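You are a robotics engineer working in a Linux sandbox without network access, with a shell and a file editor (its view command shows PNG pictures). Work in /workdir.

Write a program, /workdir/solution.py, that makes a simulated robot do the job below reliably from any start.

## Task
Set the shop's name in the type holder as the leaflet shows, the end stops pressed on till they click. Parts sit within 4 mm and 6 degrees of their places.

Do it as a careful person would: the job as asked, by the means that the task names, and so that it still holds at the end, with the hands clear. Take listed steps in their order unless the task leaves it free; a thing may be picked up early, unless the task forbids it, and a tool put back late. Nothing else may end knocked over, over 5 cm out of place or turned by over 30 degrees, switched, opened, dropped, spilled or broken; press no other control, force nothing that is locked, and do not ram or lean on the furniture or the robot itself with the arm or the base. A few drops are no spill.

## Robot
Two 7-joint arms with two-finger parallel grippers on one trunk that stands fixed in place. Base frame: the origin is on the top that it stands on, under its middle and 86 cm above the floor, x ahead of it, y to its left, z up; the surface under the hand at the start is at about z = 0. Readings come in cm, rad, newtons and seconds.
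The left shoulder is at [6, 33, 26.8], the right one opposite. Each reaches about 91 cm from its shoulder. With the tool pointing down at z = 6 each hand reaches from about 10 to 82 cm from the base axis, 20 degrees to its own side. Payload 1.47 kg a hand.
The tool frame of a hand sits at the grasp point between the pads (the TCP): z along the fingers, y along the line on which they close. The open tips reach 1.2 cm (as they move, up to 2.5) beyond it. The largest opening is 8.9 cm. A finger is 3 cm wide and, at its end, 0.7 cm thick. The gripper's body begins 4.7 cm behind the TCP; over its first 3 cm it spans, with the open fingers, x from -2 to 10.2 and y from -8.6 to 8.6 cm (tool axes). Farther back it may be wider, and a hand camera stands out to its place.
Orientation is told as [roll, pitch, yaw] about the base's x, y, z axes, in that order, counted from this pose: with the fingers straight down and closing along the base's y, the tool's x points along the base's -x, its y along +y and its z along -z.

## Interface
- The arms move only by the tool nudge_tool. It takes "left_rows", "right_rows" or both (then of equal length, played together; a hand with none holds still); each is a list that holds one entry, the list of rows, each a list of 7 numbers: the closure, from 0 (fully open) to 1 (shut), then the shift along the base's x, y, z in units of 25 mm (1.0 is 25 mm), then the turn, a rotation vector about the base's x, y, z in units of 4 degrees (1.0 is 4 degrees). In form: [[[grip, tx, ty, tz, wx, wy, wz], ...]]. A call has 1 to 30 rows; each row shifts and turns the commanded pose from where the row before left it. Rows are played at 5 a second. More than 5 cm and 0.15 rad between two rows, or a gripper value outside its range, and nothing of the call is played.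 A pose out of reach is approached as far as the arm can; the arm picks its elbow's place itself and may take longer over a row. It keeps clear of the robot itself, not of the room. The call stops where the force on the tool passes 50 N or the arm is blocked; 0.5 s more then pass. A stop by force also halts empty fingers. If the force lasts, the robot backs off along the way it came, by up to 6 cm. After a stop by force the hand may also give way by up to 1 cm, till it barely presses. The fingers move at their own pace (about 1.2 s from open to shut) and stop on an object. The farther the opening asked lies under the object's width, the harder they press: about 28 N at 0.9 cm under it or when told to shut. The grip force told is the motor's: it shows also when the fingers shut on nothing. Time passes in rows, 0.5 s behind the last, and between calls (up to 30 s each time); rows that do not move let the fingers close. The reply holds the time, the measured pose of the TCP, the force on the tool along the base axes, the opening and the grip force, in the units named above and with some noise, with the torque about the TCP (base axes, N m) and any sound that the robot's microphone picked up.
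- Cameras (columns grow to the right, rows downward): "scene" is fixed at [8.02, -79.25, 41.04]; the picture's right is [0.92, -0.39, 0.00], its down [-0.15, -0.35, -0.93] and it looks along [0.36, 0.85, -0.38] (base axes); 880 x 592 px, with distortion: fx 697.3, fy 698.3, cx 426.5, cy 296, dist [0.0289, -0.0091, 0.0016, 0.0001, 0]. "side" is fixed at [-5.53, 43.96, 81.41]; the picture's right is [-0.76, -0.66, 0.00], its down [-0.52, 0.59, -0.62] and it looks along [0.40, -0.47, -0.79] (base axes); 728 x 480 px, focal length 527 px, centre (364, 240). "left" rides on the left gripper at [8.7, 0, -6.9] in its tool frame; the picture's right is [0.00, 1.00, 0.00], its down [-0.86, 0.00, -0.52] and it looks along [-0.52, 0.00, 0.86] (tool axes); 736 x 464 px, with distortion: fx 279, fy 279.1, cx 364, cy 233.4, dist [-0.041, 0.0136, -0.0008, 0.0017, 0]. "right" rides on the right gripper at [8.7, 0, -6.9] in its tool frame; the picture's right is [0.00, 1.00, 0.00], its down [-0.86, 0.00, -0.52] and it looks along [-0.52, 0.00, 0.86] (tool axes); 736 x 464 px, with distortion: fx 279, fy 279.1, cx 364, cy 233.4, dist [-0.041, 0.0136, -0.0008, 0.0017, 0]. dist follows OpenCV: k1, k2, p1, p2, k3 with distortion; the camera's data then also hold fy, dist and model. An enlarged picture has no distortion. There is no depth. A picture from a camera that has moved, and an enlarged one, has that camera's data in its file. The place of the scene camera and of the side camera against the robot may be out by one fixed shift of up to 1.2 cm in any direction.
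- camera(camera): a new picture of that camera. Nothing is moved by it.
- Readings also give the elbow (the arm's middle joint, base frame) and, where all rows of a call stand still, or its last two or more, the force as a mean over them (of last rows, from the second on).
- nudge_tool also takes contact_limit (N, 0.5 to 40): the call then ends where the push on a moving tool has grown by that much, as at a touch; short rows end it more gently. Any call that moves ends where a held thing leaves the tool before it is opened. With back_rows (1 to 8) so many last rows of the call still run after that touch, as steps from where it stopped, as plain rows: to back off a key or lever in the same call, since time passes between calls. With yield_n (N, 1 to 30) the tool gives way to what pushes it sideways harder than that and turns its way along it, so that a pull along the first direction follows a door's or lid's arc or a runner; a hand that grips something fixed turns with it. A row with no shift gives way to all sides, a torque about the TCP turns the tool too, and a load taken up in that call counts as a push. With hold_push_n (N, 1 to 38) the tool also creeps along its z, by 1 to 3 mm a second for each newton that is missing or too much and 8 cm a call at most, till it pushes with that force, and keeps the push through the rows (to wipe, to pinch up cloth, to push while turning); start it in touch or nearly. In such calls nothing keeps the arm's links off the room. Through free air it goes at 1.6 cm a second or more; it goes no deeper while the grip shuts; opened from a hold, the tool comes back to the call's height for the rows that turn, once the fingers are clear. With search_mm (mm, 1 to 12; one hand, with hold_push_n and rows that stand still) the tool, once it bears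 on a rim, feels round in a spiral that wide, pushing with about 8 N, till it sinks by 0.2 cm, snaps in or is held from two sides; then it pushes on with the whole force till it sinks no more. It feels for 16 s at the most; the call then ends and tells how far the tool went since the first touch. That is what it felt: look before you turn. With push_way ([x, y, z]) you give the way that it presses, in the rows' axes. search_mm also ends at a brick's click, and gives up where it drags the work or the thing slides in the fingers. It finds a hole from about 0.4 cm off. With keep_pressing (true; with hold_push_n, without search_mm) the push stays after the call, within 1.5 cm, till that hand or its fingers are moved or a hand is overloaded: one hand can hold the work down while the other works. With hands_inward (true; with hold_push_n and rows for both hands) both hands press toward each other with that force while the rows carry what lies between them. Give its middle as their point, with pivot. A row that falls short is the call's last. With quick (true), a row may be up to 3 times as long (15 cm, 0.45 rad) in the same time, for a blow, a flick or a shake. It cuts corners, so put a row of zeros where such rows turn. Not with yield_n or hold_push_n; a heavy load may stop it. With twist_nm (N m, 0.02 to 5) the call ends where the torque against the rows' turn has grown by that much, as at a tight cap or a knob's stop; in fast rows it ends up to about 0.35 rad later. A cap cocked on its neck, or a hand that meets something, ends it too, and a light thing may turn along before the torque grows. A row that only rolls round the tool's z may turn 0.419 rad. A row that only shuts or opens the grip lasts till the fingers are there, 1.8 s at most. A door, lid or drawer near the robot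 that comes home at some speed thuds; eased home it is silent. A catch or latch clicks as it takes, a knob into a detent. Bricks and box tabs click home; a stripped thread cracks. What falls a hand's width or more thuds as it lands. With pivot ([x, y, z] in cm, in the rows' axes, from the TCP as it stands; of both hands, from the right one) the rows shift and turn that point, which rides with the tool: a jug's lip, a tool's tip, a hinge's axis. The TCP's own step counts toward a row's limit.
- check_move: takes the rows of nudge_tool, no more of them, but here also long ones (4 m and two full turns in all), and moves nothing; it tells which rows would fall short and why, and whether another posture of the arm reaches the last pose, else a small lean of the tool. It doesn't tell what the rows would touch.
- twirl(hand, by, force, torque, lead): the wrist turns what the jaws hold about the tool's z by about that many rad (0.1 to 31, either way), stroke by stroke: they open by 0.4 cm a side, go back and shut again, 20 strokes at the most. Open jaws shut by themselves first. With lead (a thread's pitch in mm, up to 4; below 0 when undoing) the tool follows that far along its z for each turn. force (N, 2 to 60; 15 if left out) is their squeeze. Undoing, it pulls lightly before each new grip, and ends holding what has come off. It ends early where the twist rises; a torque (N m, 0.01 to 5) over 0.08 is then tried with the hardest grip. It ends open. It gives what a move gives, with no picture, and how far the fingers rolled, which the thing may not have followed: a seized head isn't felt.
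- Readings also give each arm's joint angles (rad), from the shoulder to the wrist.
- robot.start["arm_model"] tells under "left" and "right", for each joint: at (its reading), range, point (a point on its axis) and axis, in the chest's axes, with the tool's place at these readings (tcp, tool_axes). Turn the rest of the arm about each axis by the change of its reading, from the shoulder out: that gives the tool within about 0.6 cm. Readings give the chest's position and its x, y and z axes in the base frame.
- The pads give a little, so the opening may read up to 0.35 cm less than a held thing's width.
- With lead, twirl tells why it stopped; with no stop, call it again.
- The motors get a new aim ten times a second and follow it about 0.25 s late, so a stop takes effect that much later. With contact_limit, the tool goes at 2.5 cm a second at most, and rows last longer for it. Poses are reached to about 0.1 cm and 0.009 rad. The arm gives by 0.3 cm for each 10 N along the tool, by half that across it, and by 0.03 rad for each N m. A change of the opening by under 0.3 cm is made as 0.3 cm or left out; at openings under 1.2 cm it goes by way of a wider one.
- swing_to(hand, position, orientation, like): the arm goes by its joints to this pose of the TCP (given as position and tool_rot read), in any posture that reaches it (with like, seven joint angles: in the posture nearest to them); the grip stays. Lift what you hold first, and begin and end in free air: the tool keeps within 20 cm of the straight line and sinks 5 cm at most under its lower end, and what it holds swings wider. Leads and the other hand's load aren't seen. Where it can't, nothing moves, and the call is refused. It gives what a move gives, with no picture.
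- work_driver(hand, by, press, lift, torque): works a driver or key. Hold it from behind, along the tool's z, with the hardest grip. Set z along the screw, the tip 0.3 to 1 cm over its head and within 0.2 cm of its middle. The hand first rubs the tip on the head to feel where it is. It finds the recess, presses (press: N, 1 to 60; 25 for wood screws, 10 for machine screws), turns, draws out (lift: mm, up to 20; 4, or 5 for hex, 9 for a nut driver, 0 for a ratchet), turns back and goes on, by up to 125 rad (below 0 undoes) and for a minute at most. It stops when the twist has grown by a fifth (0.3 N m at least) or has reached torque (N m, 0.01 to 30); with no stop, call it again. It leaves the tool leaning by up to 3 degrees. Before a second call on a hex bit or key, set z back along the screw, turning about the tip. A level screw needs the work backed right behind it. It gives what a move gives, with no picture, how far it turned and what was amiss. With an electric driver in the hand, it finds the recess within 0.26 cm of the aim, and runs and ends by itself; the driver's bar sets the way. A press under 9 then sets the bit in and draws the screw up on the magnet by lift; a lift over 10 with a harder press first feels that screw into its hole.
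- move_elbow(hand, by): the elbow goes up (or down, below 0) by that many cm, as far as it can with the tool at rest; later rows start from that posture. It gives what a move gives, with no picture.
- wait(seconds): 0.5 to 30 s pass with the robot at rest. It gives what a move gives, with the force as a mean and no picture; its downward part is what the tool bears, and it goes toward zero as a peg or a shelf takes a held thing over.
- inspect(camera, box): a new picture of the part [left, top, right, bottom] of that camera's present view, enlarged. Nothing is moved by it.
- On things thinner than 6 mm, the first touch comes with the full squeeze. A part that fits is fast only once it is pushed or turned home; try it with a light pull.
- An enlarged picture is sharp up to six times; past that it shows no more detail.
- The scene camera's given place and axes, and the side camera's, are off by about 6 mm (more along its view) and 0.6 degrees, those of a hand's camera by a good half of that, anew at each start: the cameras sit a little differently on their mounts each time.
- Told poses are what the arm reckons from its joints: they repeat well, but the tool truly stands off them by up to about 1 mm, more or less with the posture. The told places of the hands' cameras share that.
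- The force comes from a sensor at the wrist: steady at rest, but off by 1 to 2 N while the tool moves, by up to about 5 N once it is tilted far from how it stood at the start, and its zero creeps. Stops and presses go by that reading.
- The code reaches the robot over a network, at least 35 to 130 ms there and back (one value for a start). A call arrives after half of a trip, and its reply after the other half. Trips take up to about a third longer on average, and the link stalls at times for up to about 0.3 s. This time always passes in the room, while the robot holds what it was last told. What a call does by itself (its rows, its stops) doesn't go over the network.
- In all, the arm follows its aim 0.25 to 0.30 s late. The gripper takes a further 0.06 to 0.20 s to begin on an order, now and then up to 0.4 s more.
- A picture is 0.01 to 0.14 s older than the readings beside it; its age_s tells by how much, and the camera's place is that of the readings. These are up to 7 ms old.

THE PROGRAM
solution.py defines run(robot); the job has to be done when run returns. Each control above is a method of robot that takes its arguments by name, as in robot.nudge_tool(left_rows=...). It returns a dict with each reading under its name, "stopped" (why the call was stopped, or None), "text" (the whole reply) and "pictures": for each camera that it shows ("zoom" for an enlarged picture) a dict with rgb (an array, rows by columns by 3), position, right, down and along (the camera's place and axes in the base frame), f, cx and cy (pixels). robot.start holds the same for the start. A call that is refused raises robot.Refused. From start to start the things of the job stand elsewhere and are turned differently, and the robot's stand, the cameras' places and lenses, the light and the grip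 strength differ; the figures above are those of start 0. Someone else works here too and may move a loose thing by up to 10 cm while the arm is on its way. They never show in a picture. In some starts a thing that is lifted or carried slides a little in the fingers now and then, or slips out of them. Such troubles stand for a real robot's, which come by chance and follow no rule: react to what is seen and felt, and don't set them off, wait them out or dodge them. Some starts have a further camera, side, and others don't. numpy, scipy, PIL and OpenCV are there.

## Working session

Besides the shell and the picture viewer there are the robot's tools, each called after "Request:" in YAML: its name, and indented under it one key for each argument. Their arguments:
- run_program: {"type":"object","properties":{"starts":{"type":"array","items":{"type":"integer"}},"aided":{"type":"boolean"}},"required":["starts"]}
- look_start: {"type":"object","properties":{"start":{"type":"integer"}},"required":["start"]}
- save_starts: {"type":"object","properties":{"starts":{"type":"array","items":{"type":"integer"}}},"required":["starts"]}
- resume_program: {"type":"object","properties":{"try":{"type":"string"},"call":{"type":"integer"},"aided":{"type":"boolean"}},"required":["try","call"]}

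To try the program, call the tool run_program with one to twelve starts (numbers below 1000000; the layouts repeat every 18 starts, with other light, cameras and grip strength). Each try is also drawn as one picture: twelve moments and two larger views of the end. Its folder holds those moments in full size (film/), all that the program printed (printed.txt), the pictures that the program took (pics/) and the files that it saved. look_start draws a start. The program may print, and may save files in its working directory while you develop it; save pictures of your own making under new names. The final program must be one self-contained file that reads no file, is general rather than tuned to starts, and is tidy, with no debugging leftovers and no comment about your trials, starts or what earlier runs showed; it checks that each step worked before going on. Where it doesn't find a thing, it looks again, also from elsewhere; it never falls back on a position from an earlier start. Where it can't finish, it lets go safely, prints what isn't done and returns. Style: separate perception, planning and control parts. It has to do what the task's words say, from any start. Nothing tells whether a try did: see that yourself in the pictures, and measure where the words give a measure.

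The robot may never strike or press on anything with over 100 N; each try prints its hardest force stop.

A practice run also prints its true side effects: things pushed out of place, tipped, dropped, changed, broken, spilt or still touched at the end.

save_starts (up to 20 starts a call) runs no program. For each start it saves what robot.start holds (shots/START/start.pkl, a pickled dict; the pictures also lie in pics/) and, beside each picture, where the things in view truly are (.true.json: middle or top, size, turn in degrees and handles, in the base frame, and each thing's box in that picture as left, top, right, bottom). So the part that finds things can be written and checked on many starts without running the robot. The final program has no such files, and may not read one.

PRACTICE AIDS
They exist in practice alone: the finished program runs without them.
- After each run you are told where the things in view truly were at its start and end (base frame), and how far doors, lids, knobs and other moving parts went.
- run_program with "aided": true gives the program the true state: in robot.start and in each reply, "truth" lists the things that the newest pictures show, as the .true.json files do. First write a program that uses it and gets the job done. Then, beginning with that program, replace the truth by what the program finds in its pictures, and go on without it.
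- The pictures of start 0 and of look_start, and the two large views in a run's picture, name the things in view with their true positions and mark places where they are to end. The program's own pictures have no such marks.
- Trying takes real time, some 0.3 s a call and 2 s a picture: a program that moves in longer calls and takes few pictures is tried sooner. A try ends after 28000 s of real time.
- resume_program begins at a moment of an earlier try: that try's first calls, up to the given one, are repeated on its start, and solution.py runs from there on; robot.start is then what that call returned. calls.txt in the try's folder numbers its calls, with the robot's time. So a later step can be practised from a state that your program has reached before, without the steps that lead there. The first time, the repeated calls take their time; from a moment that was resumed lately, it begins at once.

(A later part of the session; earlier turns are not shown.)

```bash
cd /workdir && cat src/b_facts.py src/g_bench.py src/e_holder.py
```

```text
# --------------------------------------------------------------------------
# What is known beforehand: the robot's shape, the parts and the leaflet's steps
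# --------------------------------------------------------------------------

CAMERA_MOUNT = Pose([[0.0, -0.8563, -0.5164], [1.0, 0.0, 0.0], [0.0, -0.5164, 0.8563]], (8.675, 0.0, -6.89))
FULL_OPENING = 8.89
FINGER_HALF_WIDTH = 1.56
PAD_GIVE = 0.04
# The pitch that a camera's place lacks when it is fitted to the plain outline of the fingers.
FINGER_FIT_BIAS = 0.005

# Capsules (from, to, radius) of the right arm's foot and links, from the shoulder, with the arm straight up.
# The left arm is its mirror image.
LINK_CAPSULES = (
    [((0, 0, -24), (0, 0, -12), 4.9)],
    [((0, 0, -10), (0, 0, 0), 5.0)],
    [((0, 0, 0), (0, 7, 0), 5.0), ((0, 7, 0), (0, 7, 9), 4.6), ((0, 7, 9), (0, 0, 13), 4.6),
     ((0, 0, 13), (0, 0, 19), 4.6)],
    [((0, 0, 21), (5.25, 0, 29.3), 4.6)],
    [((5.25, 0, 29.3), (5.25, -6, 29.3), 4.4), ((5.25, -6, 29.3), (-2.5, 0, 42), 4.2),
     ((-2.5, 0, 42), (-2.5, 0, 46), 4.0)],
    [((-2.5, 0, 48), (-2.5, 0, 52), 4.0), ((-2.5, 0, 52), (-2.5, -6, 57), 3.0),
     ((-2.5, -6, 57), (-2.5, -4, 63.55), 3.5)],
    [((-2.5, -2, 63.55), (-2.5, 1, 63.55), 3.9), ((-10.1, 0, 63), (-10.1, 0, 70), 4.3)],
)
# The gripper's round parts and its camera, in tool axes.
HAND_CAPSULES = [((0, 0, -15), (0, 0, -10), 4.0), ((4, 0, -12), (8.7, 0, -7.5), 1.2),
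                 ((8.8, -0.6, -7.4), (8.8, 0.6, -7.4), 1.8)]
MAST_CAPSULES = [((0, 0, 0), (0, 0, 6), 4.7), ((-4, 0, 8), (5, 0, 8), 3.0), ((0, 0, 8), (-13, 0, 70), 3.0)]
FLANGE_RADIUS = 6.4
# Balls (x, y, z, radius), from a shoulder, round the column out of which the robot keeps its hands.
FOOT_ROOM = np.array([(0, 0, -depth, 6.8 + 0.02 * depth) for depth in range(0, 27, 3)])

HOLDER_HALF = np.array([11.68, 3.03])
HOLDER_FLOOR = 2.2
RAIL_TOP = 3.0
RAIL_Y = (1.09, 1.72)
PIN_X = 8.45
PIN_TOP = 3.2
TRAY_HALF = np.array([11.3, 6.1])
TRAY_FLOOR = 1.0
TRAY_TOP = 1.3
LEAFLET_HALF_WIDTH = 21.0
LEAFLET_LEAN = 0.55

# A piece's own axes: x along the line, y up the letter, z out of its face (a stop: away from its hole).
STOP, DIAMOND = "end stop", "diamond"
BODY_DEPTH = 2.12
RELIEF = 0.2
WIDTHS = {STOP: 2.0, DIAMOND: 1.25, "L": 1.4, "E": 1.58, "T": 1.62, "R": 1.7, "N": 1.78, "V": 1.85, "O": 1.95, "A": 2.05}
STOP_SEAM = 0.26
STROKE_WIDTH = 0.27
STROKES = {
    DIAMOND: [[(0, 0.47), (0.38, 0), (0, -0.47), (-0.38, 0), (0, 0.47), (0, -0.47)], [(0.1, 0.2), (0.1, -0.2)],
              [(-0.1, 0.2), (-0.1, -0.2)]],
    "L": [[(0.47, 0.76), (0.47, -0.75), (-0.48, -0.75)]],
    "E": [[(-0.53, 0.71), (0.52, 0.71), (0.52, -0.76), (-0.53, -0.76)], [(-0.38, 0), (0.52, 0)]],
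    "T": [[(-0.58, 0.73), (0.58, 0.73)], [(0, 0.73), (0, -0.78)]],
    "R": [[(0.62, -0.78), (0.62, 0.72), (-0.1, 0.72), (-0.42, 0.6), (-0.56, 0.33), (-0.42, 0.05), (-0.1, -0.06),
           (0.62, -0.06)], [(0, -0.1), (-0.58, -0.76)]],
    "N": [[(-0.63, 0.76), (-0.63, -0.78), (0.63, 0.76), (0.63, -0.78)]],
    "V": [[(-0.68, 0.77), (0, -0.78), (0.68, 0.77)]],
    "O": [[(0.72 * math.cos(k * math.pi / 12), 0.74 * math.sin(k * math.pi / 12) - 0.02) for k in range(25)]],
    "A": [[(-0.77, -0.77), (0, 0.8), (0.77, -0.77)], [(-0.5, -0.29), (0.5, -0.29)]],
}
SAME_UPSIDE_DOWN = (STOP, DIAMOND, "O", "N")
# The leaflet's line in the order of its steps. It runs along the holder's -x, with the label on the -y side.
LINE = (DIAMOND, "O", "R", "R", "A", "V", "E", "L", DIAMOND)
ALL_PIECES = (STOP, STOP, *LINE, "N", "T")


def body_half(name):
    return np.array([WIDTHS[name], BODY_DEPTH, 2.0 if name == STOP else 2.1]) / 2


def finger_tip(opening):
    """How far the tips reach beyond the TCP; the fingers swing on 5.5 cm links."""
    return 5.5 * math.sqrt(1 - ((opening / 2 - 0.9) / 5.5) ** 2) - 3.004


def hand_boxes(opening, inward=0.0):
    """Centres and half sizes of boxes round the fingers and the palm, in tool axes."""
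    tip, half = finger_tip(opening), opening / 2
    low, high = [(-2.4, -5.3, -10.0), (-5.5, -2.2, -12.0)], [(2.4, 5.3, -4.7), (-2.5, 2.2, -8.0)]
    knuckle = 5.15 - opening ** 2 / 80
    for near, far, thick, wide in ((0.0, 0.8, 0.95, FINGER_HALF_WIDTH), (0.8, 2.0, 1.5, FINGER_HALF_WIDTH),
                                   (2.0, 4.2, 2.0, FINGER_HALF_WIDTH), (4.2, tip + 5.0, 3.6, FINGER_HALF_WIDTH),
                                   (5.7, tip + 8.5, knuckle, 0.7)):
        for inner, outer in ((half - inward, half + thick), (-half - thick, inward - half)):
            low.append((-wide, inner, tip - far))
            high.append((wide, outer, tip - near))
    return np.add(low, high) / 2, np.subtract(high, low) / 2


# --------------------------------------------------------------------------
# What has been found on the bench
# --------------------------------------------------------------------------

@dataclasses.dataclass(eq=False)
class Slot:
    """A place in the holder: the piece that it takes and that piece's middle along the channel."""

    name: str
    x: float

    def pose(self, holder):
        return holder @ Pose(pos=(self.x, 0.0, HOLDER_FLOOR + body_half(self.name)[2]))


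def leaflet_slots():
    """The places in the order of the leaflet's steps; the line is set tight against the first stop."""
    slots, edge = [Slot(STOP, PIN_X), Slot(STOP, -PIN_X)], PIN_X - WIDTHS[STOP] / 2
    for name in LINE:
        slots.append(Slot(name, edge - WIDTHS[name] / 2))
        edge -= WIDTHS[name]
    return slots


class Piece:
    """A piece of type or an end stop. Until it has been read, it has no name and a generous box."""

    def __init__(self, spot, dark):
        self.dark = dark
        self.name = None
        self.pose = Pose(pos=spot)
        self.sure = self.turned_by_touch = False
        self.slot = None
        self.moves = self.readings = self.impasses = 0
        self.failed_picks = []

    @property
    def half(self):
        return np.full(3, 1.4) if self.name is None else body_half(self.name)

    @property
    def face_up(self):
        return self.pose.rot[2, 2] > 0.75

    def box(self):
        if self.name in (None, STOP) or self.slot is not None:
            return self.pose, self.half
        return self.pose @ Pose(pos=EZ * RELIEF / 2), self.half + EZ * RELIEF / 2


def rest_height(name, rot):
    """The height of a piece's middle over the level on which it rests with these axes."""
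    corners = CORNERS * body_half(name) + np.outer(CORNERS[:, 2] > 0, EZ) * (0 if name == STOP else RELIEF)
    return -(corners @ rot[2]).min()


def levelled(rot):
    """These axes, turned the shortest way till one of them stands upright."""
    axis = np.abs(rot[2]).argmax()
    up = rot[:, axis] * np.sign(rot[2, axis])
    sine = np.cross(up, EZ)
    return turn(sine / np.sinc(math.acos(min(up[2], 1.0)) / math.pi)) @ rot


def fallen_flat(name, pose):
    """Where a piece comes to rest that is let go leaning a little on the bench top."""
    rot = levelled(pose.rot)
    return Pose(rot, np.r_[pose.pos[:2], rest_height(name, rot)])


class Bench:
    def __init__(self, feet):
        self.feet = feet
        self.leaflet = None
        self.holder = None
        self.trays = []
        self.pieces = []
        self.bare_spots = np.zeros((0, 2))
        self.slots = leaflet_slots()
        self.in_doubt = True

    def backdrop(self):
        """Boxes (pose, half sizes) of the leaflet and of all that stands behind it."""
        boxes = [(Pose(pos=(90, 0, 0)), (26, 100, 24))]
        if self.leaflet is not None:
            face = self.leaflet @ Pose(turn(EY * LEAFLET_LEAN))
            boxes.append((face @ Pose(pos=(5.0, 0, 15.0)), (6.0, LEAFLET_HALF_WIDTH + 2.0, 17.0)))
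        return boxes

    def rails(self):
        half = (HOLDER_HALF[0], np.ptp(RAIL_Y) / 2, RAIL_TOP)
        return [(self.holder @ Pose(pos=(0, side * np.mean(RAIL_Y), 0)), half) for side in (-1, 1)]

    def fixtures(self):
        """Boxes of all that is not a piece, the bench top first."""
        boxes = [(Pose(pos=(30, 0, -50)), (150, 150, 50)), *self.backdrop()]
        for foot in self.feet:
            boxes += [(flat_pose(*foot[:2], k * math.pi / 4), (FLANGE_RADIUS, 2.65, 1.2)) for k in range(4)]
        boxes += [(flat_pose(*tray.pos[:2], heading(tray)), (*(TRAY_HALF + 0.1), TRAY_TOP)) for tray in self.trays]
        if self.holder is not None:
            boxes += [(self.holder, (*(HOLDER_HALF + 0.1), HOLDER_FLOOR)), *self.rails()]
            boxes += [(self.holder @ Pose(pos=(side * PIN_X, 0, 0)), (0.3, 0.3, PIN_TOP)) for side in (-1, 1)]
        else:
            boxes.append((Pose(pos=(30, 0, 0)), (30, 60, 4.5)))
        return boxes

    def boxes(self, without=None):
        return self.fixtures() + [piece.box() for piece in self.pieces if piece is not without]

    def blockers(self):
        """What may hide the holder's outline."""
        return Boxes(self.backdrop() + [piece.box() for piece in self.pieces])

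    def loose(self):
        return [piece for piece in self.pieces if piece.slot is None]

    def placed(self):
        return [piece for piece in self.pieces if piece.slot is not None]

    def missing(self, piece):
        """The names that no other piece has for sure."""
        taken = [other.name for other in self.pieces if other.sure and other is not piece]
        return {name for name in ALL_PIECES if taken.count(name) < ALL_PIECES.count(name)}

    def line_boxes(self):
        """Boxes round the pieces that are set and round their mirror images in the steel."""
        return [(piece.pose.shifted(-0.9 * EZ), piece.half + (0.15, 0.15, 1.2)) for piece in self.placed()]

    def slot_under(self, piece):
        """The open slot in which a piece already sits, if there is one."""
        for slot in self.open_slots():
            offset = slot.pose(self.holder).inv() @ piece.pose
            way = abs(offset.rot[1, 1]) if piece.name in SAME_UPSIDE_DOWN else offset.rot[1, 1]
            if slot.name == piece.name != STOP and np.abs(offset.pos).max() < 0.3 and min(way, offset.rot[2, 2]) > 0.99:
                return slot
        return None

    def put_holder(self, pose):
        self.holder = pose
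        for piece in self.placed():
            piece.pose = piece.slot.pose(pose)

    def strike_off(self, piece):
        """Forgets a piece that isn't where it was thought to be; the bench then has to be looked over."""
        self.pieces.remove(piece)
        self.in_doubt = self.in_doubt or piece.name is not None

    def open_slots(self):
        return [slot for slot in self.slots if all(piece.slot is not slot for piece in self.pieces)]

    def room_after(self, slot):
        """How much of the channel is free beyond a slot, on the side away from the first stop."""
        ends = [piece.slot.x + piece.half[0] for piece in self.pieces if piece.slot and piece.slot.x < slot.x]
        return slot.x - WIDTHS[slot.name] / 2 - max(ends, default=-HOLDER_HALF[0])

    def is_tight(self, slot):
        """Whether a slot is closed in on both sides."""
        return self.room_after(slot) < 0.5

    def level(self, point):
        """The height of the floor under a point."""
        if self.holder is not None and np.all(np.abs(self.holder.into(point)[:2]) < HOLDER_HALF):
            return HOLDER_FLOOR
        return TRAY_FLOOR if any(np.all(np.abs(tray.into(point)[:2]) < TRAY_HALF) for tray in self.trays) else 0.0

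    def settled(self, name, pose):
        """A measured pose; where it lies flat, exactly so and on the level that bears it."""
        if np.abs(pose.rot[2]).max() < math.cos(0.05):
            return pose
        rot, floor = levelled(pose.rot), self.level(pose.pos)
        bottom = pose.pos[2] - rest_height(name, rot)
        level = min((floor, TRAY_TOP, RAIL_TOP), key=lambda z: abs(z - bottom) + 0.15 * (z != floor))
        return Pose(rot, pose.pos + EZ * (level - bottom) * (abs(level - bottom) < 0.4))


# --------------------------------------------------------------------------
# Perception: the bench's layout
# --------------------------------------------------------------------------

class Plan:
    """Views laid over one another on a level plane, seen from above; rows run along x, columns along y."""

    CELL = 0.2

    def __init__(self, views, x_range, y_range, blockers=None, ignored=()):
        self.views, self.origin = views, np.array([x_range[0], y_range[0]], float)
        self.xy = np.stack(np.meshgrid(np.arange(*x_range, self.CELL), np.arange(*y_range, self.CELL), indexing="ij"), -1)
        self.colours = [Colours(view, 0.9, ignored) for view in views]
        coarse = np.dstack([self.xy[::5, ::5], np.full(self.xy[::5, ::5].shape[:2], 1.3)])
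        self.weights = []
        for view in views:
            shown = view.shows(coarse, 6)
            if blockers is not None:
                shown &= ~blockers.hide(view.pose.pos, coarse)
            sight = view.pose.pos - coarse
            steep = sight[..., 2] / np.linalg.norm(sight, axis=2)
            weight = cv2.erode(shown.astype(np.float32), np.ones((3, 3))) * np.clip(2.5 * steep - 1.2, 0, 1)
            self.weights.append(np.kron(weight, np.ones((5, 5)))[:self.xy.shape[0], :self.xy.shape[1]])
        self.seen = sum(self.weights)

    def share(self, material, height, doubt=0.05):
        """For each cell, the share of the views that show this material there."""
        points = np.dstack([self.xy, np.full(self.xy.shape[:2], height)])
        total = sum(weight * view.sample(getattr(colours, material).astype(np.float32), view.project(points))
                    for view, colours, weight in zip(self.views, self.colours, self.weights))
        return (total / (self.seen + doubt)).astype(np.float32)

    def disc(self, radius):
        size = 2 * int(round(radius / self.CELL)) + 1
        return cv2.getStructuringElement(cv2.MORPH_ELLIPSE, (size, size))

    def rectangles(self, mask, size):
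        """Poses of the patches that are rectangles of about this size, the best fit first."""
        found = []
        for contour in cv2.findContours(mask, cv2.RETR_EXTERNAL, cv2.CHAIN_APPROX_NONE)[0]:
            corners = cv2.boxPoints(cv2.minAreaRect(contour))[:, ::-1] * self.CELL + self.origin
            sides = sorted((corners[1] - corners[0], corners[2] - corners[1]), key=np.linalg.norm, reverse=True)
            misfit = np.abs(np.linalg.norm(sides, axis=1) - size).max()
            if misfit < 2.5:
                found.append((misfit, flat_pose(*corners.mean(0), math.atan2(sides[0][1], sides[0][0]))))
        return [pose for _, pose in sorted(found, key=lambda item: item[0])]


def find_leaflet(views):
    """The middle of the leaflet's front edge: a long straight border with wood before it and paper behind."""
    plan = Plan(views, (28, 80), (-62, 62))
    paper, wood = plan.share("pale", 0.0), plan.share("wood", 0.0)
    middle = np.array(paper.shape[::-1]) / 2
    depth, length = int(2.0 / plan.CELL), int(2 * LEAFLET_HALF_WIDTH / plan.CELL)
    best = (0.25, None)
    for degrees in np.arange(-30.0, 30.5, 1.5):
        warp = cv2.getRotationMatrix2D(tuple(middle), degrees, 1.0)
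        behind, before = (cv2.warpAffine(image, warp, paper.shape[::-1]) for image in (paper - wood, wood - paper))
        behind = np.minimum(*(cv2.blur(behind, (1, k * depth), anchor=(0, 0)) for k in (1, 5)))
        before = cv2.blur(before, (1, depth), anchor=(0, depth - 1))
        score = cv2.blur(np.minimum(behind, before), (length, 1), borderType=cv2.BORDER_CONSTANT)
        _, value, _, at = cv2.minMaxLoc(score)
        if value > best[0]:
            column, row = cv2.invertAffineTransform(warp) @ (*at, 1.0)
            best = (value, flat_pose(*(plan.origin + np.array([row, column]) * plan.CELL), -math.radians(degrees)))
    return best[1]


def find_trays(plan):
    felt = (plan.share("felt", TRAY_FLOOR) > 0.45).astype(np.uint8)
    felt = cv2.morphologyEx(cv2.morphologyEx(felt, cv2.MORPH_OPEN, plan.disc(0.4)), cv2.MORPH_CLOSE, plan.disc(0.6))
    return plan.rectangles(felt, 2 * TRAY_HALF - 1.2)


def find_holder(plan):
    """The holder's rough pose; which way round it lies is left open."""
    steel = (plan.share("grey", HOLDER_FLOOR) > 0.5).astype(np.uint8)
    steel = cv2.morphologyEx(cv2.morphologyEx(steel, cv2.MORPH_CLOSE, plan.disc(0.6)), cv2.MORPH_OPEN, plan.disc(1.0))
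    return next(iter(plan.rectangles(steel, 2 * HOLDER_HALF)), None)


def find_spots(plan, heights=(1.0, 1.6, 2.2, 3.4)):
    """Places that may hold a piece, as (place, whether it is black, strength), the surest first."""
    disc = plan.disc(0.8).astype(np.float32)
    layers = [(height, material == "black", cv2.filter2D(plan.share(material, height, 0.3), -1, disc / disc.sum()))
              for height in heights for material in ("brass", "black")]
    scores = np.array([layer / (0.42 if dark else 0.2) for _, dark, layer in layers])
    best, spots = scores.max(0), []
    while best.max() > 1.0 and len(spots) < 30:
        row, column = np.unravel_index(best.argmax(), best.shape)
        height, dark, _ = layers[scores[:, row, column].argmax()]
        near = np.linalg.norm(plan.xy - plan.xy[row, column], axis=2)
        weight = np.maximum(best - 0.5 * best[row, column], 0) * (near < 1.5)
        middle = np.tensordot(weight, plan.xy, 2) / weight.sum()
        spots.append((np.r_[middle, height], dark, best[row, column]))
        best[np.linalg.norm(plan.xy - middle, axis=2) < 2.3] = 0
    return spots


def find_bare_spots(plan):
    """Places (x, y) with plain bench top all round."""
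    disc = plan.disc(4.5).astype(np.float32)
    wood = cv2.filter2D(plan.share("wood", 0.0), -1, disc / disc.sum(), borderType=cv2.BORDER_CONSTANT)
    return plan.xy[::10, ::10][wood[::10, ::10] > 0.8]


def rectangle(half, z):
    """The four sides of a level rectangle, counter-clockwise from above."""
    a, b = half
    corners = np.array([(-a, -b, z), (a, -b, z), (a, b, z), (-a, b, z)])
    return np.stack([corners, np.roll(corners, -1, 0)], 1)


def fit_holder(views, guess, blockers, lengthwise):
    """The holder's pose from the outline of its steel top against the wood, and how well it fits.

    It is shifted across, turned and, only if so asked, shifted lengthwise; the outline may look a little wider.
    """
    points, ways, _ = edge_points(rectangle(HOLDER_HALF, HOLDER_FLOOR - 0.05), 0.12)
    placed, outward, slack = guess.out(points), np.cross(ways, EZ), 0.5
    seen = [view.shows(placed) & ~blockers.hide(view.pose.pos, placed) for view in views]

    def outline(x, k):
        pose = views[k].pose.inv() @ guess @ flat_pose(*x[:3])
        return pose.out(points + x[3] * outward), ways @ pose.rot.T, seen[k]

    scale = max(view.scale(guess.pos) for view in views)
    reaches = [int(max(4, slack * scale * k)) for k in (1.0, 0.6, 0.3, 0.1)] + [4]
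    x, share = fit_edges(views, outline, np.zeros(4), [slack if lengthwise else 1e-4, slack, slack / 6, 0.05],
                         reaches, lambda slopes, k: slopes[..., 2] - slopes[..., 0], 0.02)
    return guess @ flat_pose(*x[:3]), share


def label_darkness(view, holder, side):
    """How much darker the middle of one long side is than its ends; None if the view doesn't show it."""
    x, z = np.meshgrid(np.linspace(-10.5, 10.5, 85), np.linspace(0.6, 1.7, 6))
    points = holder.out(np.dstack([x, np.full(x.shape, side * HOLDER_HALF[1]), z]))
    shown, middle, ends = view.shows(points), np.abs(x) < 5.0, np.abs(x) > 7.5
    if side * unit(holder.into(view.pose.pos))[1] < 0.3 or min(shown[middle].mean(), shown[ends].mean()) < 0.3:
        return None
    light = view.sample(view.log[..., 0], view.project(points))
    return np.percentile(light[shown & ends], 30) - np.percentile(light[shown & middle], 30)


def label_votes(views, holder):
    """Evidence that the label is on the holder's -y side; below zero if it is on the other."""
    shades = [[shade for view in views if (shade := label_darkness(view, holder, side)) is not None] for side in (-1, 1)]
    return sum(sign * (np.median(seen) - 0.22) for sign, seen in zip((1, -1), shades) if seen)
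```

```bash
cd /workdir && cat src/f_pieces.py src/d_colour.py
```

```text
# --------------------------------------------------------------------------
# Perception: the pose and the name of a piece
# --------------------------------------------------------------------------

RIM_WAYS = np.array([(math.cos(a), math.sin(a)) for a in np.arange(32) * math.pi / 16])
BEVEL = 0.038
BOX_TURNS = np.round(Rotation.create_group("O").as_matrix())


def box_edge_model():
    """Points on the edges of the box of half size 1, their directions and the normals of their two faces."""
    points, ways, faces = [], [], []
    for axis, a, b in itertools.product(range(3), (-1, 1), (-1, 1)):
        way, first, second = np.roll(np.eye(3), -axis, axis=0)
        for along in np.linspace(-0.85, 0.85, 12):
            points.append(along * way + a * first + b * second)
            ways.append(way)
            faces.append((a * first, b * second))
    return np.array(points), np.array(ways), np.array(faces)


EDGE_POINTS, EDGE_WAYS, EDGE_FACES = box_edge_model()


class Sight:
    """A close view of one piece, with the outline of its patch of brass or black; hull is None without one.

    reach tells how far the patch goes in each direction, cut where it runs into one of the ignored boxes
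    or behind one of the rails.
    """

    def __init__(self, view, place, dark, blockers, ignored=(), rails=()):
        self.view, self.blockers = view, blockers
        self.scale = view.scale(place)
        self.colours = Colours(view, 1.8 if dark else 1.0, ignored)
        self.hull = self._patch(self.colours.black if dark else self.colours.brass, view.project(place), dark)
        if self.hull is not None:
            self.middle = (self.hull.min(0) + self.hull.max(0)) / 2
            self.reach = (self.hull @ RIM_WAYS.T).max(0)
            border = cv2.dilate(self.colours.ignored.astype(np.uint8), np.ones((9, 9), np.uint8))
            rim, eye = self.hull[(self.hull @ RIM_WAYS.T).argmax(0)], view.pose.pos
            self.cut = border[rim[:, 1].astype(int), rim[:, 0].astype(int)] > 0
            if rails:
                beyond = view.rays(rim + 0.15 * self.scale * RIM_WAYS) * (np.linalg.norm(place - eye) + 0.3)
                self.cut |= Boxes(rails).hide(eye, eye + beyond)

    def _patch(self, mask, pixel, dark):
        size = int(self.scale * (0.3 if dark else 0.02)) | 1
        mask = cv2.morphologyEx(mask.astype(np.uint8), cv2.MORPH_OPEN, np.ones((size, size), np.uint8))
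        _, labels = cv2.connectedComponents(cv2.dilate(mask, np.ones((5, 5), np.uint8)))
        points, labels = np.c_[columns, rows].astype(np.float32), labels[rows, columns]
        close = np.linalg.norm(points - pixel, axis=1) < 1.3 * self.scale
        if close.sum() < 0.25 * self.scale ** 2:
            return None
        main = labels == np.bincount(labels[close]).argmax()
        core = points[main & (np.linalg.norm(points - pixel, axis=1) < 2.2 * self.scale)]
        away = np.linalg.norm(points - (core.min(0) + core.max(0)) / 2, axis=1) / self.scale
        strays = np.isin(labels, np.unique(labels[away > 2.1])) & ~main
        return cv2.convexHull(points[(away < 2.1) & ~strays & (main | (not dark))])[:, 0].astype(float)

    def shows(self, points):
        return self.view.shows(points) & ~self.blockers.hide(self.view.pose.pos, points)


def meeting_point(sights, prior):
    """Where the rays through the middles of the patches meet."""
    matrix, target = np.eye(3) * 0.01, prior * 0.01
    for sight in sights:
        ray = sight.view.rays(sight.middle)[0]
        across = np.eye(3) - np.outer(ray, ray)
        matrix, target = matrix + across, target + across @ sight.view.pose.pos
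    return np.linalg.solve(matrix, target)


def boxes_from_outlines(sights, place, floor, size_spread):
    """The few boxes (pose, half sizes) above the floor that best explain the outlines, tried from many orientations."""
    leans = [(0, 0, 0)] + [(0.45 * math.cos(a), 0.45 * math.sin(a), 0) for a in np.arange(6) * math.pi / 3]
    starts = [turn_vector(turn(lean) @ yaw(k * math.pi / 8)) for lean in leans for k in range(4)]
    x = np.array([(*place, *start, 1.0, 1.0, 1.0) for start in starts])
    prior, stiffness = x.copy(), np.diag(1 / np.array([0.3] * 3 + [3.0] * 3 + [size_spread] * 3) ** 2)

    def misfits(trials):
        rots = Rotation.from_rotvec(trials[:, 3:6]).as_matrix()
        corners = np.einsum("nij,nkj->nki", rots, CORNERS * trials[:, None, 6:]) + trials[:, None, :3]
        beyond = np.hstack([((s.view.project(corners) @ RIM_WAYS.T).max(1) - s.reach) / s.scale for s in sights])
        sunk = np.maximum(floor - 0.1 - corners[..., 2], 0)
        return np.hstack([np.where(np.hstack([s.cut for s in sights]), np.minimum(beyond, 0), beyond), sunk, sunk])

    for soft in np.geomspace(0.2, 0.06, 22):
        trials = x[:, None] + np.vstack([np.zeros(9), np.eye(9) * 0.003])
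        values = misfits(trials.reshape(-1, 9)).reshape(len(x), 10, -1)
        r, jac = values[:, 0], (values[:, 1:] - values[:, :1]) / 0.003
        weighted = jac / (soft ** 2 + r ** 2)[:, None]
        slope = weighted @ r[..., None] + stiffness @ (x - prior)[..., None]
        x = x - np.linalg.solve(weighted @ np.swapaxes(jac, 1, 2) + stiffness + 5 * np.eye(9), slope)[..., 0]
    boxes = []
    for best in x[np.argsort(np.log1p((misfits(x) / 0.06) ** 2).sum(1))]:
        pose = Pose(turn(best[3:6]), best[:3])
        if all(np.abs(other.rot.T @ pose.rot).max(1).min() < 0.99 for other, _ in boxes):
            boxes.append((pose, best[6:]))
    return boxes[:3]


@functools.cache
def glyph_image(name, step, extent):
    """A letter as seen from straight ahead; rows run up y."""
    size = 2 * np.round(np.array(extent) / step).astype(int) + 1
    image = np.zeros(size[::-1] * 8, np.uint8)
    lines = [np.round((np.array(line) / step + size / 2) * 8 - 0.5).astype(np.int32) for line in STROKES[name]]
    cv2.polylines(image, lines, False, 255, int(round(8 * STROKE_WIDTH / step)))
    return cv2.resize(image, tuple(size), interpolation=cv2.INTER_AREA).astype(np.float32) / 255


@functools.cache
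def glyph_edges(name):
    """Points (x, y) on a letter's outline and their directions."""
    image = (glyph_image(name, 0.01, (1.2, 1.2)) > 0.5).astype(np.uint8)
    rings = [ring[:, 0] / 100 - 1.2 for ring in cv2.findContours(image, cv2.RETR_LIST, cv2.CHAIN_APPROX_NONE)[0]]
    ways = [np.roll(ring, -5, 0) - np.roll(ring, 5, 0) for ring in rings]
    return np.vstack(rings)[::16], unit_rows(np.vstack(ways)[::16])


def piece_edges(sight, pose, half, name):
    """A piece's edge points as shares of its half sizes, their directions and which of them this sight shows."""
    points, ways, eye = EDGE_POINTS * half, EDGE_WAYS, pose.into(sight.view.pose.pos)
    seen = np.einsum("pfi,pi->pf", EDGE_FACES, unit_rows(eye - points)).max(1) > 0.05
    if name == STOP:
        points[points[:, 2] > STOP_SEAM, 1] *= 0.96
    elif name is not None and eye[2] > half[2] + 1:
        outline, along = glyph_edges(name)
        for level in half[2] + np.array([0.0, 0.5, 1.0]) * RELIEF:
            through = (points + (eye - points) * ((level - points[:, 2:]) / (eye[2] - points[:, 2:])))[:, :2]
            seen &= np.linalg.norm(through[:, None] - outline, axis=2).min(1) > 0.11
        points = np.vstack([points, np.c_[outline, np.full(len(outline), half[2] + RELIEF + BEVEL)]])
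        ways = np.vstack([ways, np.c_[along, np.zeros(len(along))]])
        seen = np.r_[seen, np.full(len(outline), facing(sight, pose, half) > 0.4)]
        points[len(EDGE_POINTS):, :2] *= half[:2] / (half[:2] - BEVEL)
    return points / half, ways, seen & sight.shows(pose.out(points))


def fit_box(sights, pose, half, name=None, slack=0.15, size_spread=0.001, shift_spread=0.05, freedom=np.ones(6),
            axes=np.eye(3)):
    """A box moved till its edges lie on those of the pictures, each of which may be out by a small shift.

    freedom scales how far it may shift along and turn about the given axes. Returns its pose, its half
    sizes and the share of its edges that was found.
    """
    models = [piece_edges(sight, pose, half, name) for sight in sights]
    to_camera = [sight.view.pose.inv() for sight in sights]

    def moved(x):
        return pose.nudged(np.r_[axes @ x[:3], axes @ x[3:6]])

    def outline(x, k):
        points, ways, seen = models[k]
        placed = to_camera[k] @ moved(x)
        return placed.out(points * (x[6:9] - BEVEL)) + (*x[9 + 2 * k:11 + 2 * k], 0.0), ways @ placed.rot.T, seen

    scale = np.mean([sight.scale for sight in sights])
    reaches = [max(4, int(slack * scale * k)) for k in (1.0, 0.7, 0.45, 0.3)] + [4]
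    spread = [*(slack * np.asarray(freedom)), *[size_spread] * 3, *[shift_spread] * 2 * len(sights)]
    x, share = fit_edges([sight.view for sight in sights], outline, np.r_[np.zeros(6), half, np.zeros(2 * len(sights))],
                         spread, reaches, lambda slopes, k: np.linalg.norm(slopes, axis=2), 0.025, 0.04 * scale)
    return moved(x), x[6:9], share


def track_piece(sight, pose, name, slack, freedom, axes):
    """The pose of a known piece that lies within slack of this one, from one sight, and how well it fits."""
    fit = functools.partial(fit_box, [sight], half=body_half(name), name=name, shift_spread=0.01, freedom=freedom, axes=axes)
    pose = max((fit(pose, slack=reach) for reach in (slack / 2, slack)), key=lambda found: found[2])[0]
    pose, _, share = fit(pose, slack=0.1)
    return pose, share


def facing(sight, pose, half):
    """The cosine of the angle under which a sight sees the +z face of a box."""
    return unit(pose.into(sight.view.pose.pos) - EZ * half[2])[2]


def face_patch(sight, pose, level, image, extent, step):
    """An image on the plane z = level of a pose, as seen from straight ahead; rows run up y."""
    x, y = np.meshgrid(*(np.arange(-round(e / step), round(e / step) + 1) * step for e in extent))
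    points = pose.out(np.dstack([x, y, np.full(x.shape, level)]))
    return sight.view.sample(image.astype(np.float32), sight.view.project(points))


def face_sights(sights, pose, half):
    """The sights that show the +z face of a box, each with a weight."""
    points = pose.out([(0.7 * x * half[0], 0.7 * y * half[1], half[2] + 0.05) for x in (-1, 0, 1) for y in (-1, 0, 1)])
    turned_to = [(sight, min(1.0, (facing(sight, pose, half) - 0.2) / 0.35)) for sight in sights]
    return [(sight, weight * np.clip(3 * sight.shows(points).mean() - 1.5, 0, 1))
            for sight, weight in turned_to if weight > 0]


def letter_match(sight, pose, name, leeway=0.16):
    """How well a letter, the right way up, matches the face of a piece at about this pose."""
    extent = (round(WIDTHS[name] / 2 - 0.04, 2), 1.0)
    patch = face_patch(sight, pose, body_half(name)[2] + RELIEF, sight.view.log[..., 1], np.add(extent, leeway), 0.04)
    return cv2.matchTemplate(patch, glyph_image(name, 0.04, extent), cv2.TM_CCOEFF_NORMED).max()


def letter_scores(shown, pose, half):
    """How well each letter, the right way up, explains the +z face of a box."""
    scores = dict.fromkeys(STROKES, 0.0)
    trust = min(1.0, sum(weight for _, weight in shown)) / max(sum(weight for _, weight in shown), 1e-6)
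    for sight, weight in shown:
        bare = face_patch(sight, pose, half[2], sight.colours.brass, 0.8 * half[:2], 0.1).mean()
        for name in STROKES:
            face = pose.shifted(pose.rot[:, 2] * (half - body_half(name))[2])
            scores[name] += trust * weight * (20 * letter_match(sight, face, name) - 7 if bare < 0.85 else -9)
    return scores


def shows_piece(sight, pose, name):
    """Whether a sight shows this piece face up within a few millimetres of a pose."""
    if name == STOP:
        return face_patch(sight, pose, body_half(STOP)[2], sight.colours.brass | sight.colours.wood, (0.8, 0.8), 0.1).mean() < 0.3
    return letter_match(sight, pose, name, 0.24) > 0.55


def stop_marks(shown, pose, half):
    """Evidence for a hole in the +z face of a box, and for a seam across that face on its +y side."""
    hole = seam = 0.0
    for sight, weight in shown:
        patch = face_patch(sight, pose, half[2], sight.view.log[..., 1], (0.8, 0.8), 0.02)
        radius = np.hypot(*np.meshgrid(*[np.linspace(-0.8, 0.8, 81)] * 2))
        around = np.percentile(patch[(radius > 0.5) & (radius < 0.7)], 30)
        hole += weight * np.clip((around - np.percentile(patch[radius < 0.28], 40)) / 0.06 - 2, -2, 5)
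        ridge = np.abs(np.convolve(patch.mean(1), (-1, -1, 2, 2, -1, -1), "same"))[4:-4] / 4
        line = ridge[np.abs(np.linspace(-0.72, 0.72, 73) - STOP_SEAM) < 0.11].max()
        seam += weight * np.clip(line / (np.percentile(ridge, 70) + 0.002) / 1.5 - 2, -1, 3)
    return hole, seam


class Reading:
    """What a piece is and how it lies, from all its sights.

    share tells how well its box fits. sure is False while the face that settles its name or its way up
    has not been seen; wanted is then the direction from which that face would show, and the name is
    rather one of the missing ones.
    """

    def __init__(self, sights, place, floor, dark, missing):
        boxes = boxes_from_outlines(sights, meeting_point(sights, place), floor, 0.02 if dark else 0.1)
        fits = [fit_box(sights, *box, size_spread=0.015 if dark else 0.1) for box in boxes]
        pose, half, self.share = max(fits, key=lambda fit: fit[2])
        turned = [(pose @ Pose(rot), np.abs(rot.T) @ half) for rot in BOX_TURNS]
        shown = [face_sights(sights, *box) for box in turned]
        options = self._stop_options(turned, shown) if dark else self._letter_options(turned, shown)
        options = [(score - 0.8 * np.log1p(((turned[k][1] - body_half(name)) / 0.025) ** 2).sum(), name, k)
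                   for score, name, k in options]
        score, self.name, best = max(options, key=lambda option: option[0] + 2.0 * (option[1] in missing))
        pose = turned[best][0]
        rival = max(s for s, name, k in options if name != self.name or not self._same(pose, turned[k][0]))
        seen = sum(weight for _, weight in shown[best])
        self.margin = score - rival
        self.sure = self.margin > 2.0 and (dark or (seen > 0.4 and score > 2.0))
        self.wanted = pose.rot[:, 2] * (-1 if dark else 1)
        self.pose, _, self.share = fit_box(sights, pose, body_half(self.name), self.name, 0.12)

    def _same(self, pose, other):
        """Whether two orientations agree; a near-square outline is settled later, in the grip."""
        axes = np.diag(pose.rot.T @ other.rot)
        return axes[2] > 0.5 and (self.name in (STOP, "O") or axes[1] > 0.5
                                  or (axes[1] < -0.5 and self.name in SAME_UPSIDE_DOWN))

    @staticmethod
    def _letter_options(turned, shown):
        return [(score, name, k) for k, box in enumerate(turned) for name, score in letter_scores(shown[k], *box).items()]

    @staticmethod
    def _stop_options(turned, shown):
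        holes, seams = np.array([stop_marks(sights, *box) for sights, box in zip(shown, turned)]).T
        ups, normals = (np.array([pose.rot[:, axis] for pose, _ in turned]) for axis in (1, 2))
        return [(holes[normals @ top < -0.5].mean() + seams[ups @ top > 0.5].sum(), STOP, k)
                for k, top in enumerate(normals)]


def log_colours(view, blur):
    log = np.log(cv2.GaussianBlur(view.rgb.astype(np.float32), (0, 0), blur) + 3.0)
    return log[..., 0] - log[..., 1], log[..., 1] - log[..., 2], log[..., 1]


def wood_tint(view):
    """The bench top's colour in this camera, as log red over green and log green over blue."""
    red, yellow, light = (channel[:view.height // 2] for channel in log_colours(view, 1.0))
    wooden = (red > 0.06) & (yellow > 0.12) & (red + light < 5.52)
    wooden &= light >= np.median(light[wooden])
    return np.array([np.median(red[wooden]), np.median(yellow[wooden])])


class Colours:
    """A view's materials, told by how much redder, yellower and lighter than the bench top they are.

    Brass and black are left out where the ignored boxes show.
    """

    def __init__(self, view, blur, ignored=()):
        red, yellow, light = log_colours(view, blur)
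        red, yellow = red - view.wood[0], yellow - view.wood[1]
        wooden = (np.abs(red + 0.03) < 0.15) & (np.abs(yellow) < 0.14)
        light = light - np.percentile(light[wooden] if wooden.mean() > 0.01 else light, 75)
        self.light, self.yellow = light, yellow
        self.pale = (red + yellow < -0.27 * view.wood.sum()) & (red < -0.02)
        self.wood = wooden & (light > -1.0) & ~self.pale
        self.felt = (red < -0.22) & (yellow > -0.25) & (yellow < 0.05) & (light > -1.9) & (light < -0.25)
        self.brass = (yellow > 0.16) & (yellow > 0.3 + 1.1 * red)
        bluish = (yellow < -0.21 + 0.3 * red) & (red > -0.22) & (light < -0.7)
        self.black = ((light < -1.62) | bluish) & ~self.felt & ~self.brass
        self.ignored = view.covered(ignored)
        self.brass, self.black = self.brass & ~self.ignored, self.black & ~self.ignored
        self.grey = (red > -0.27) & (red < -0.06) & (yellow < -0.14 * view.wood[1] / 0.32) & ~self.felt & (light > -1.3)
```

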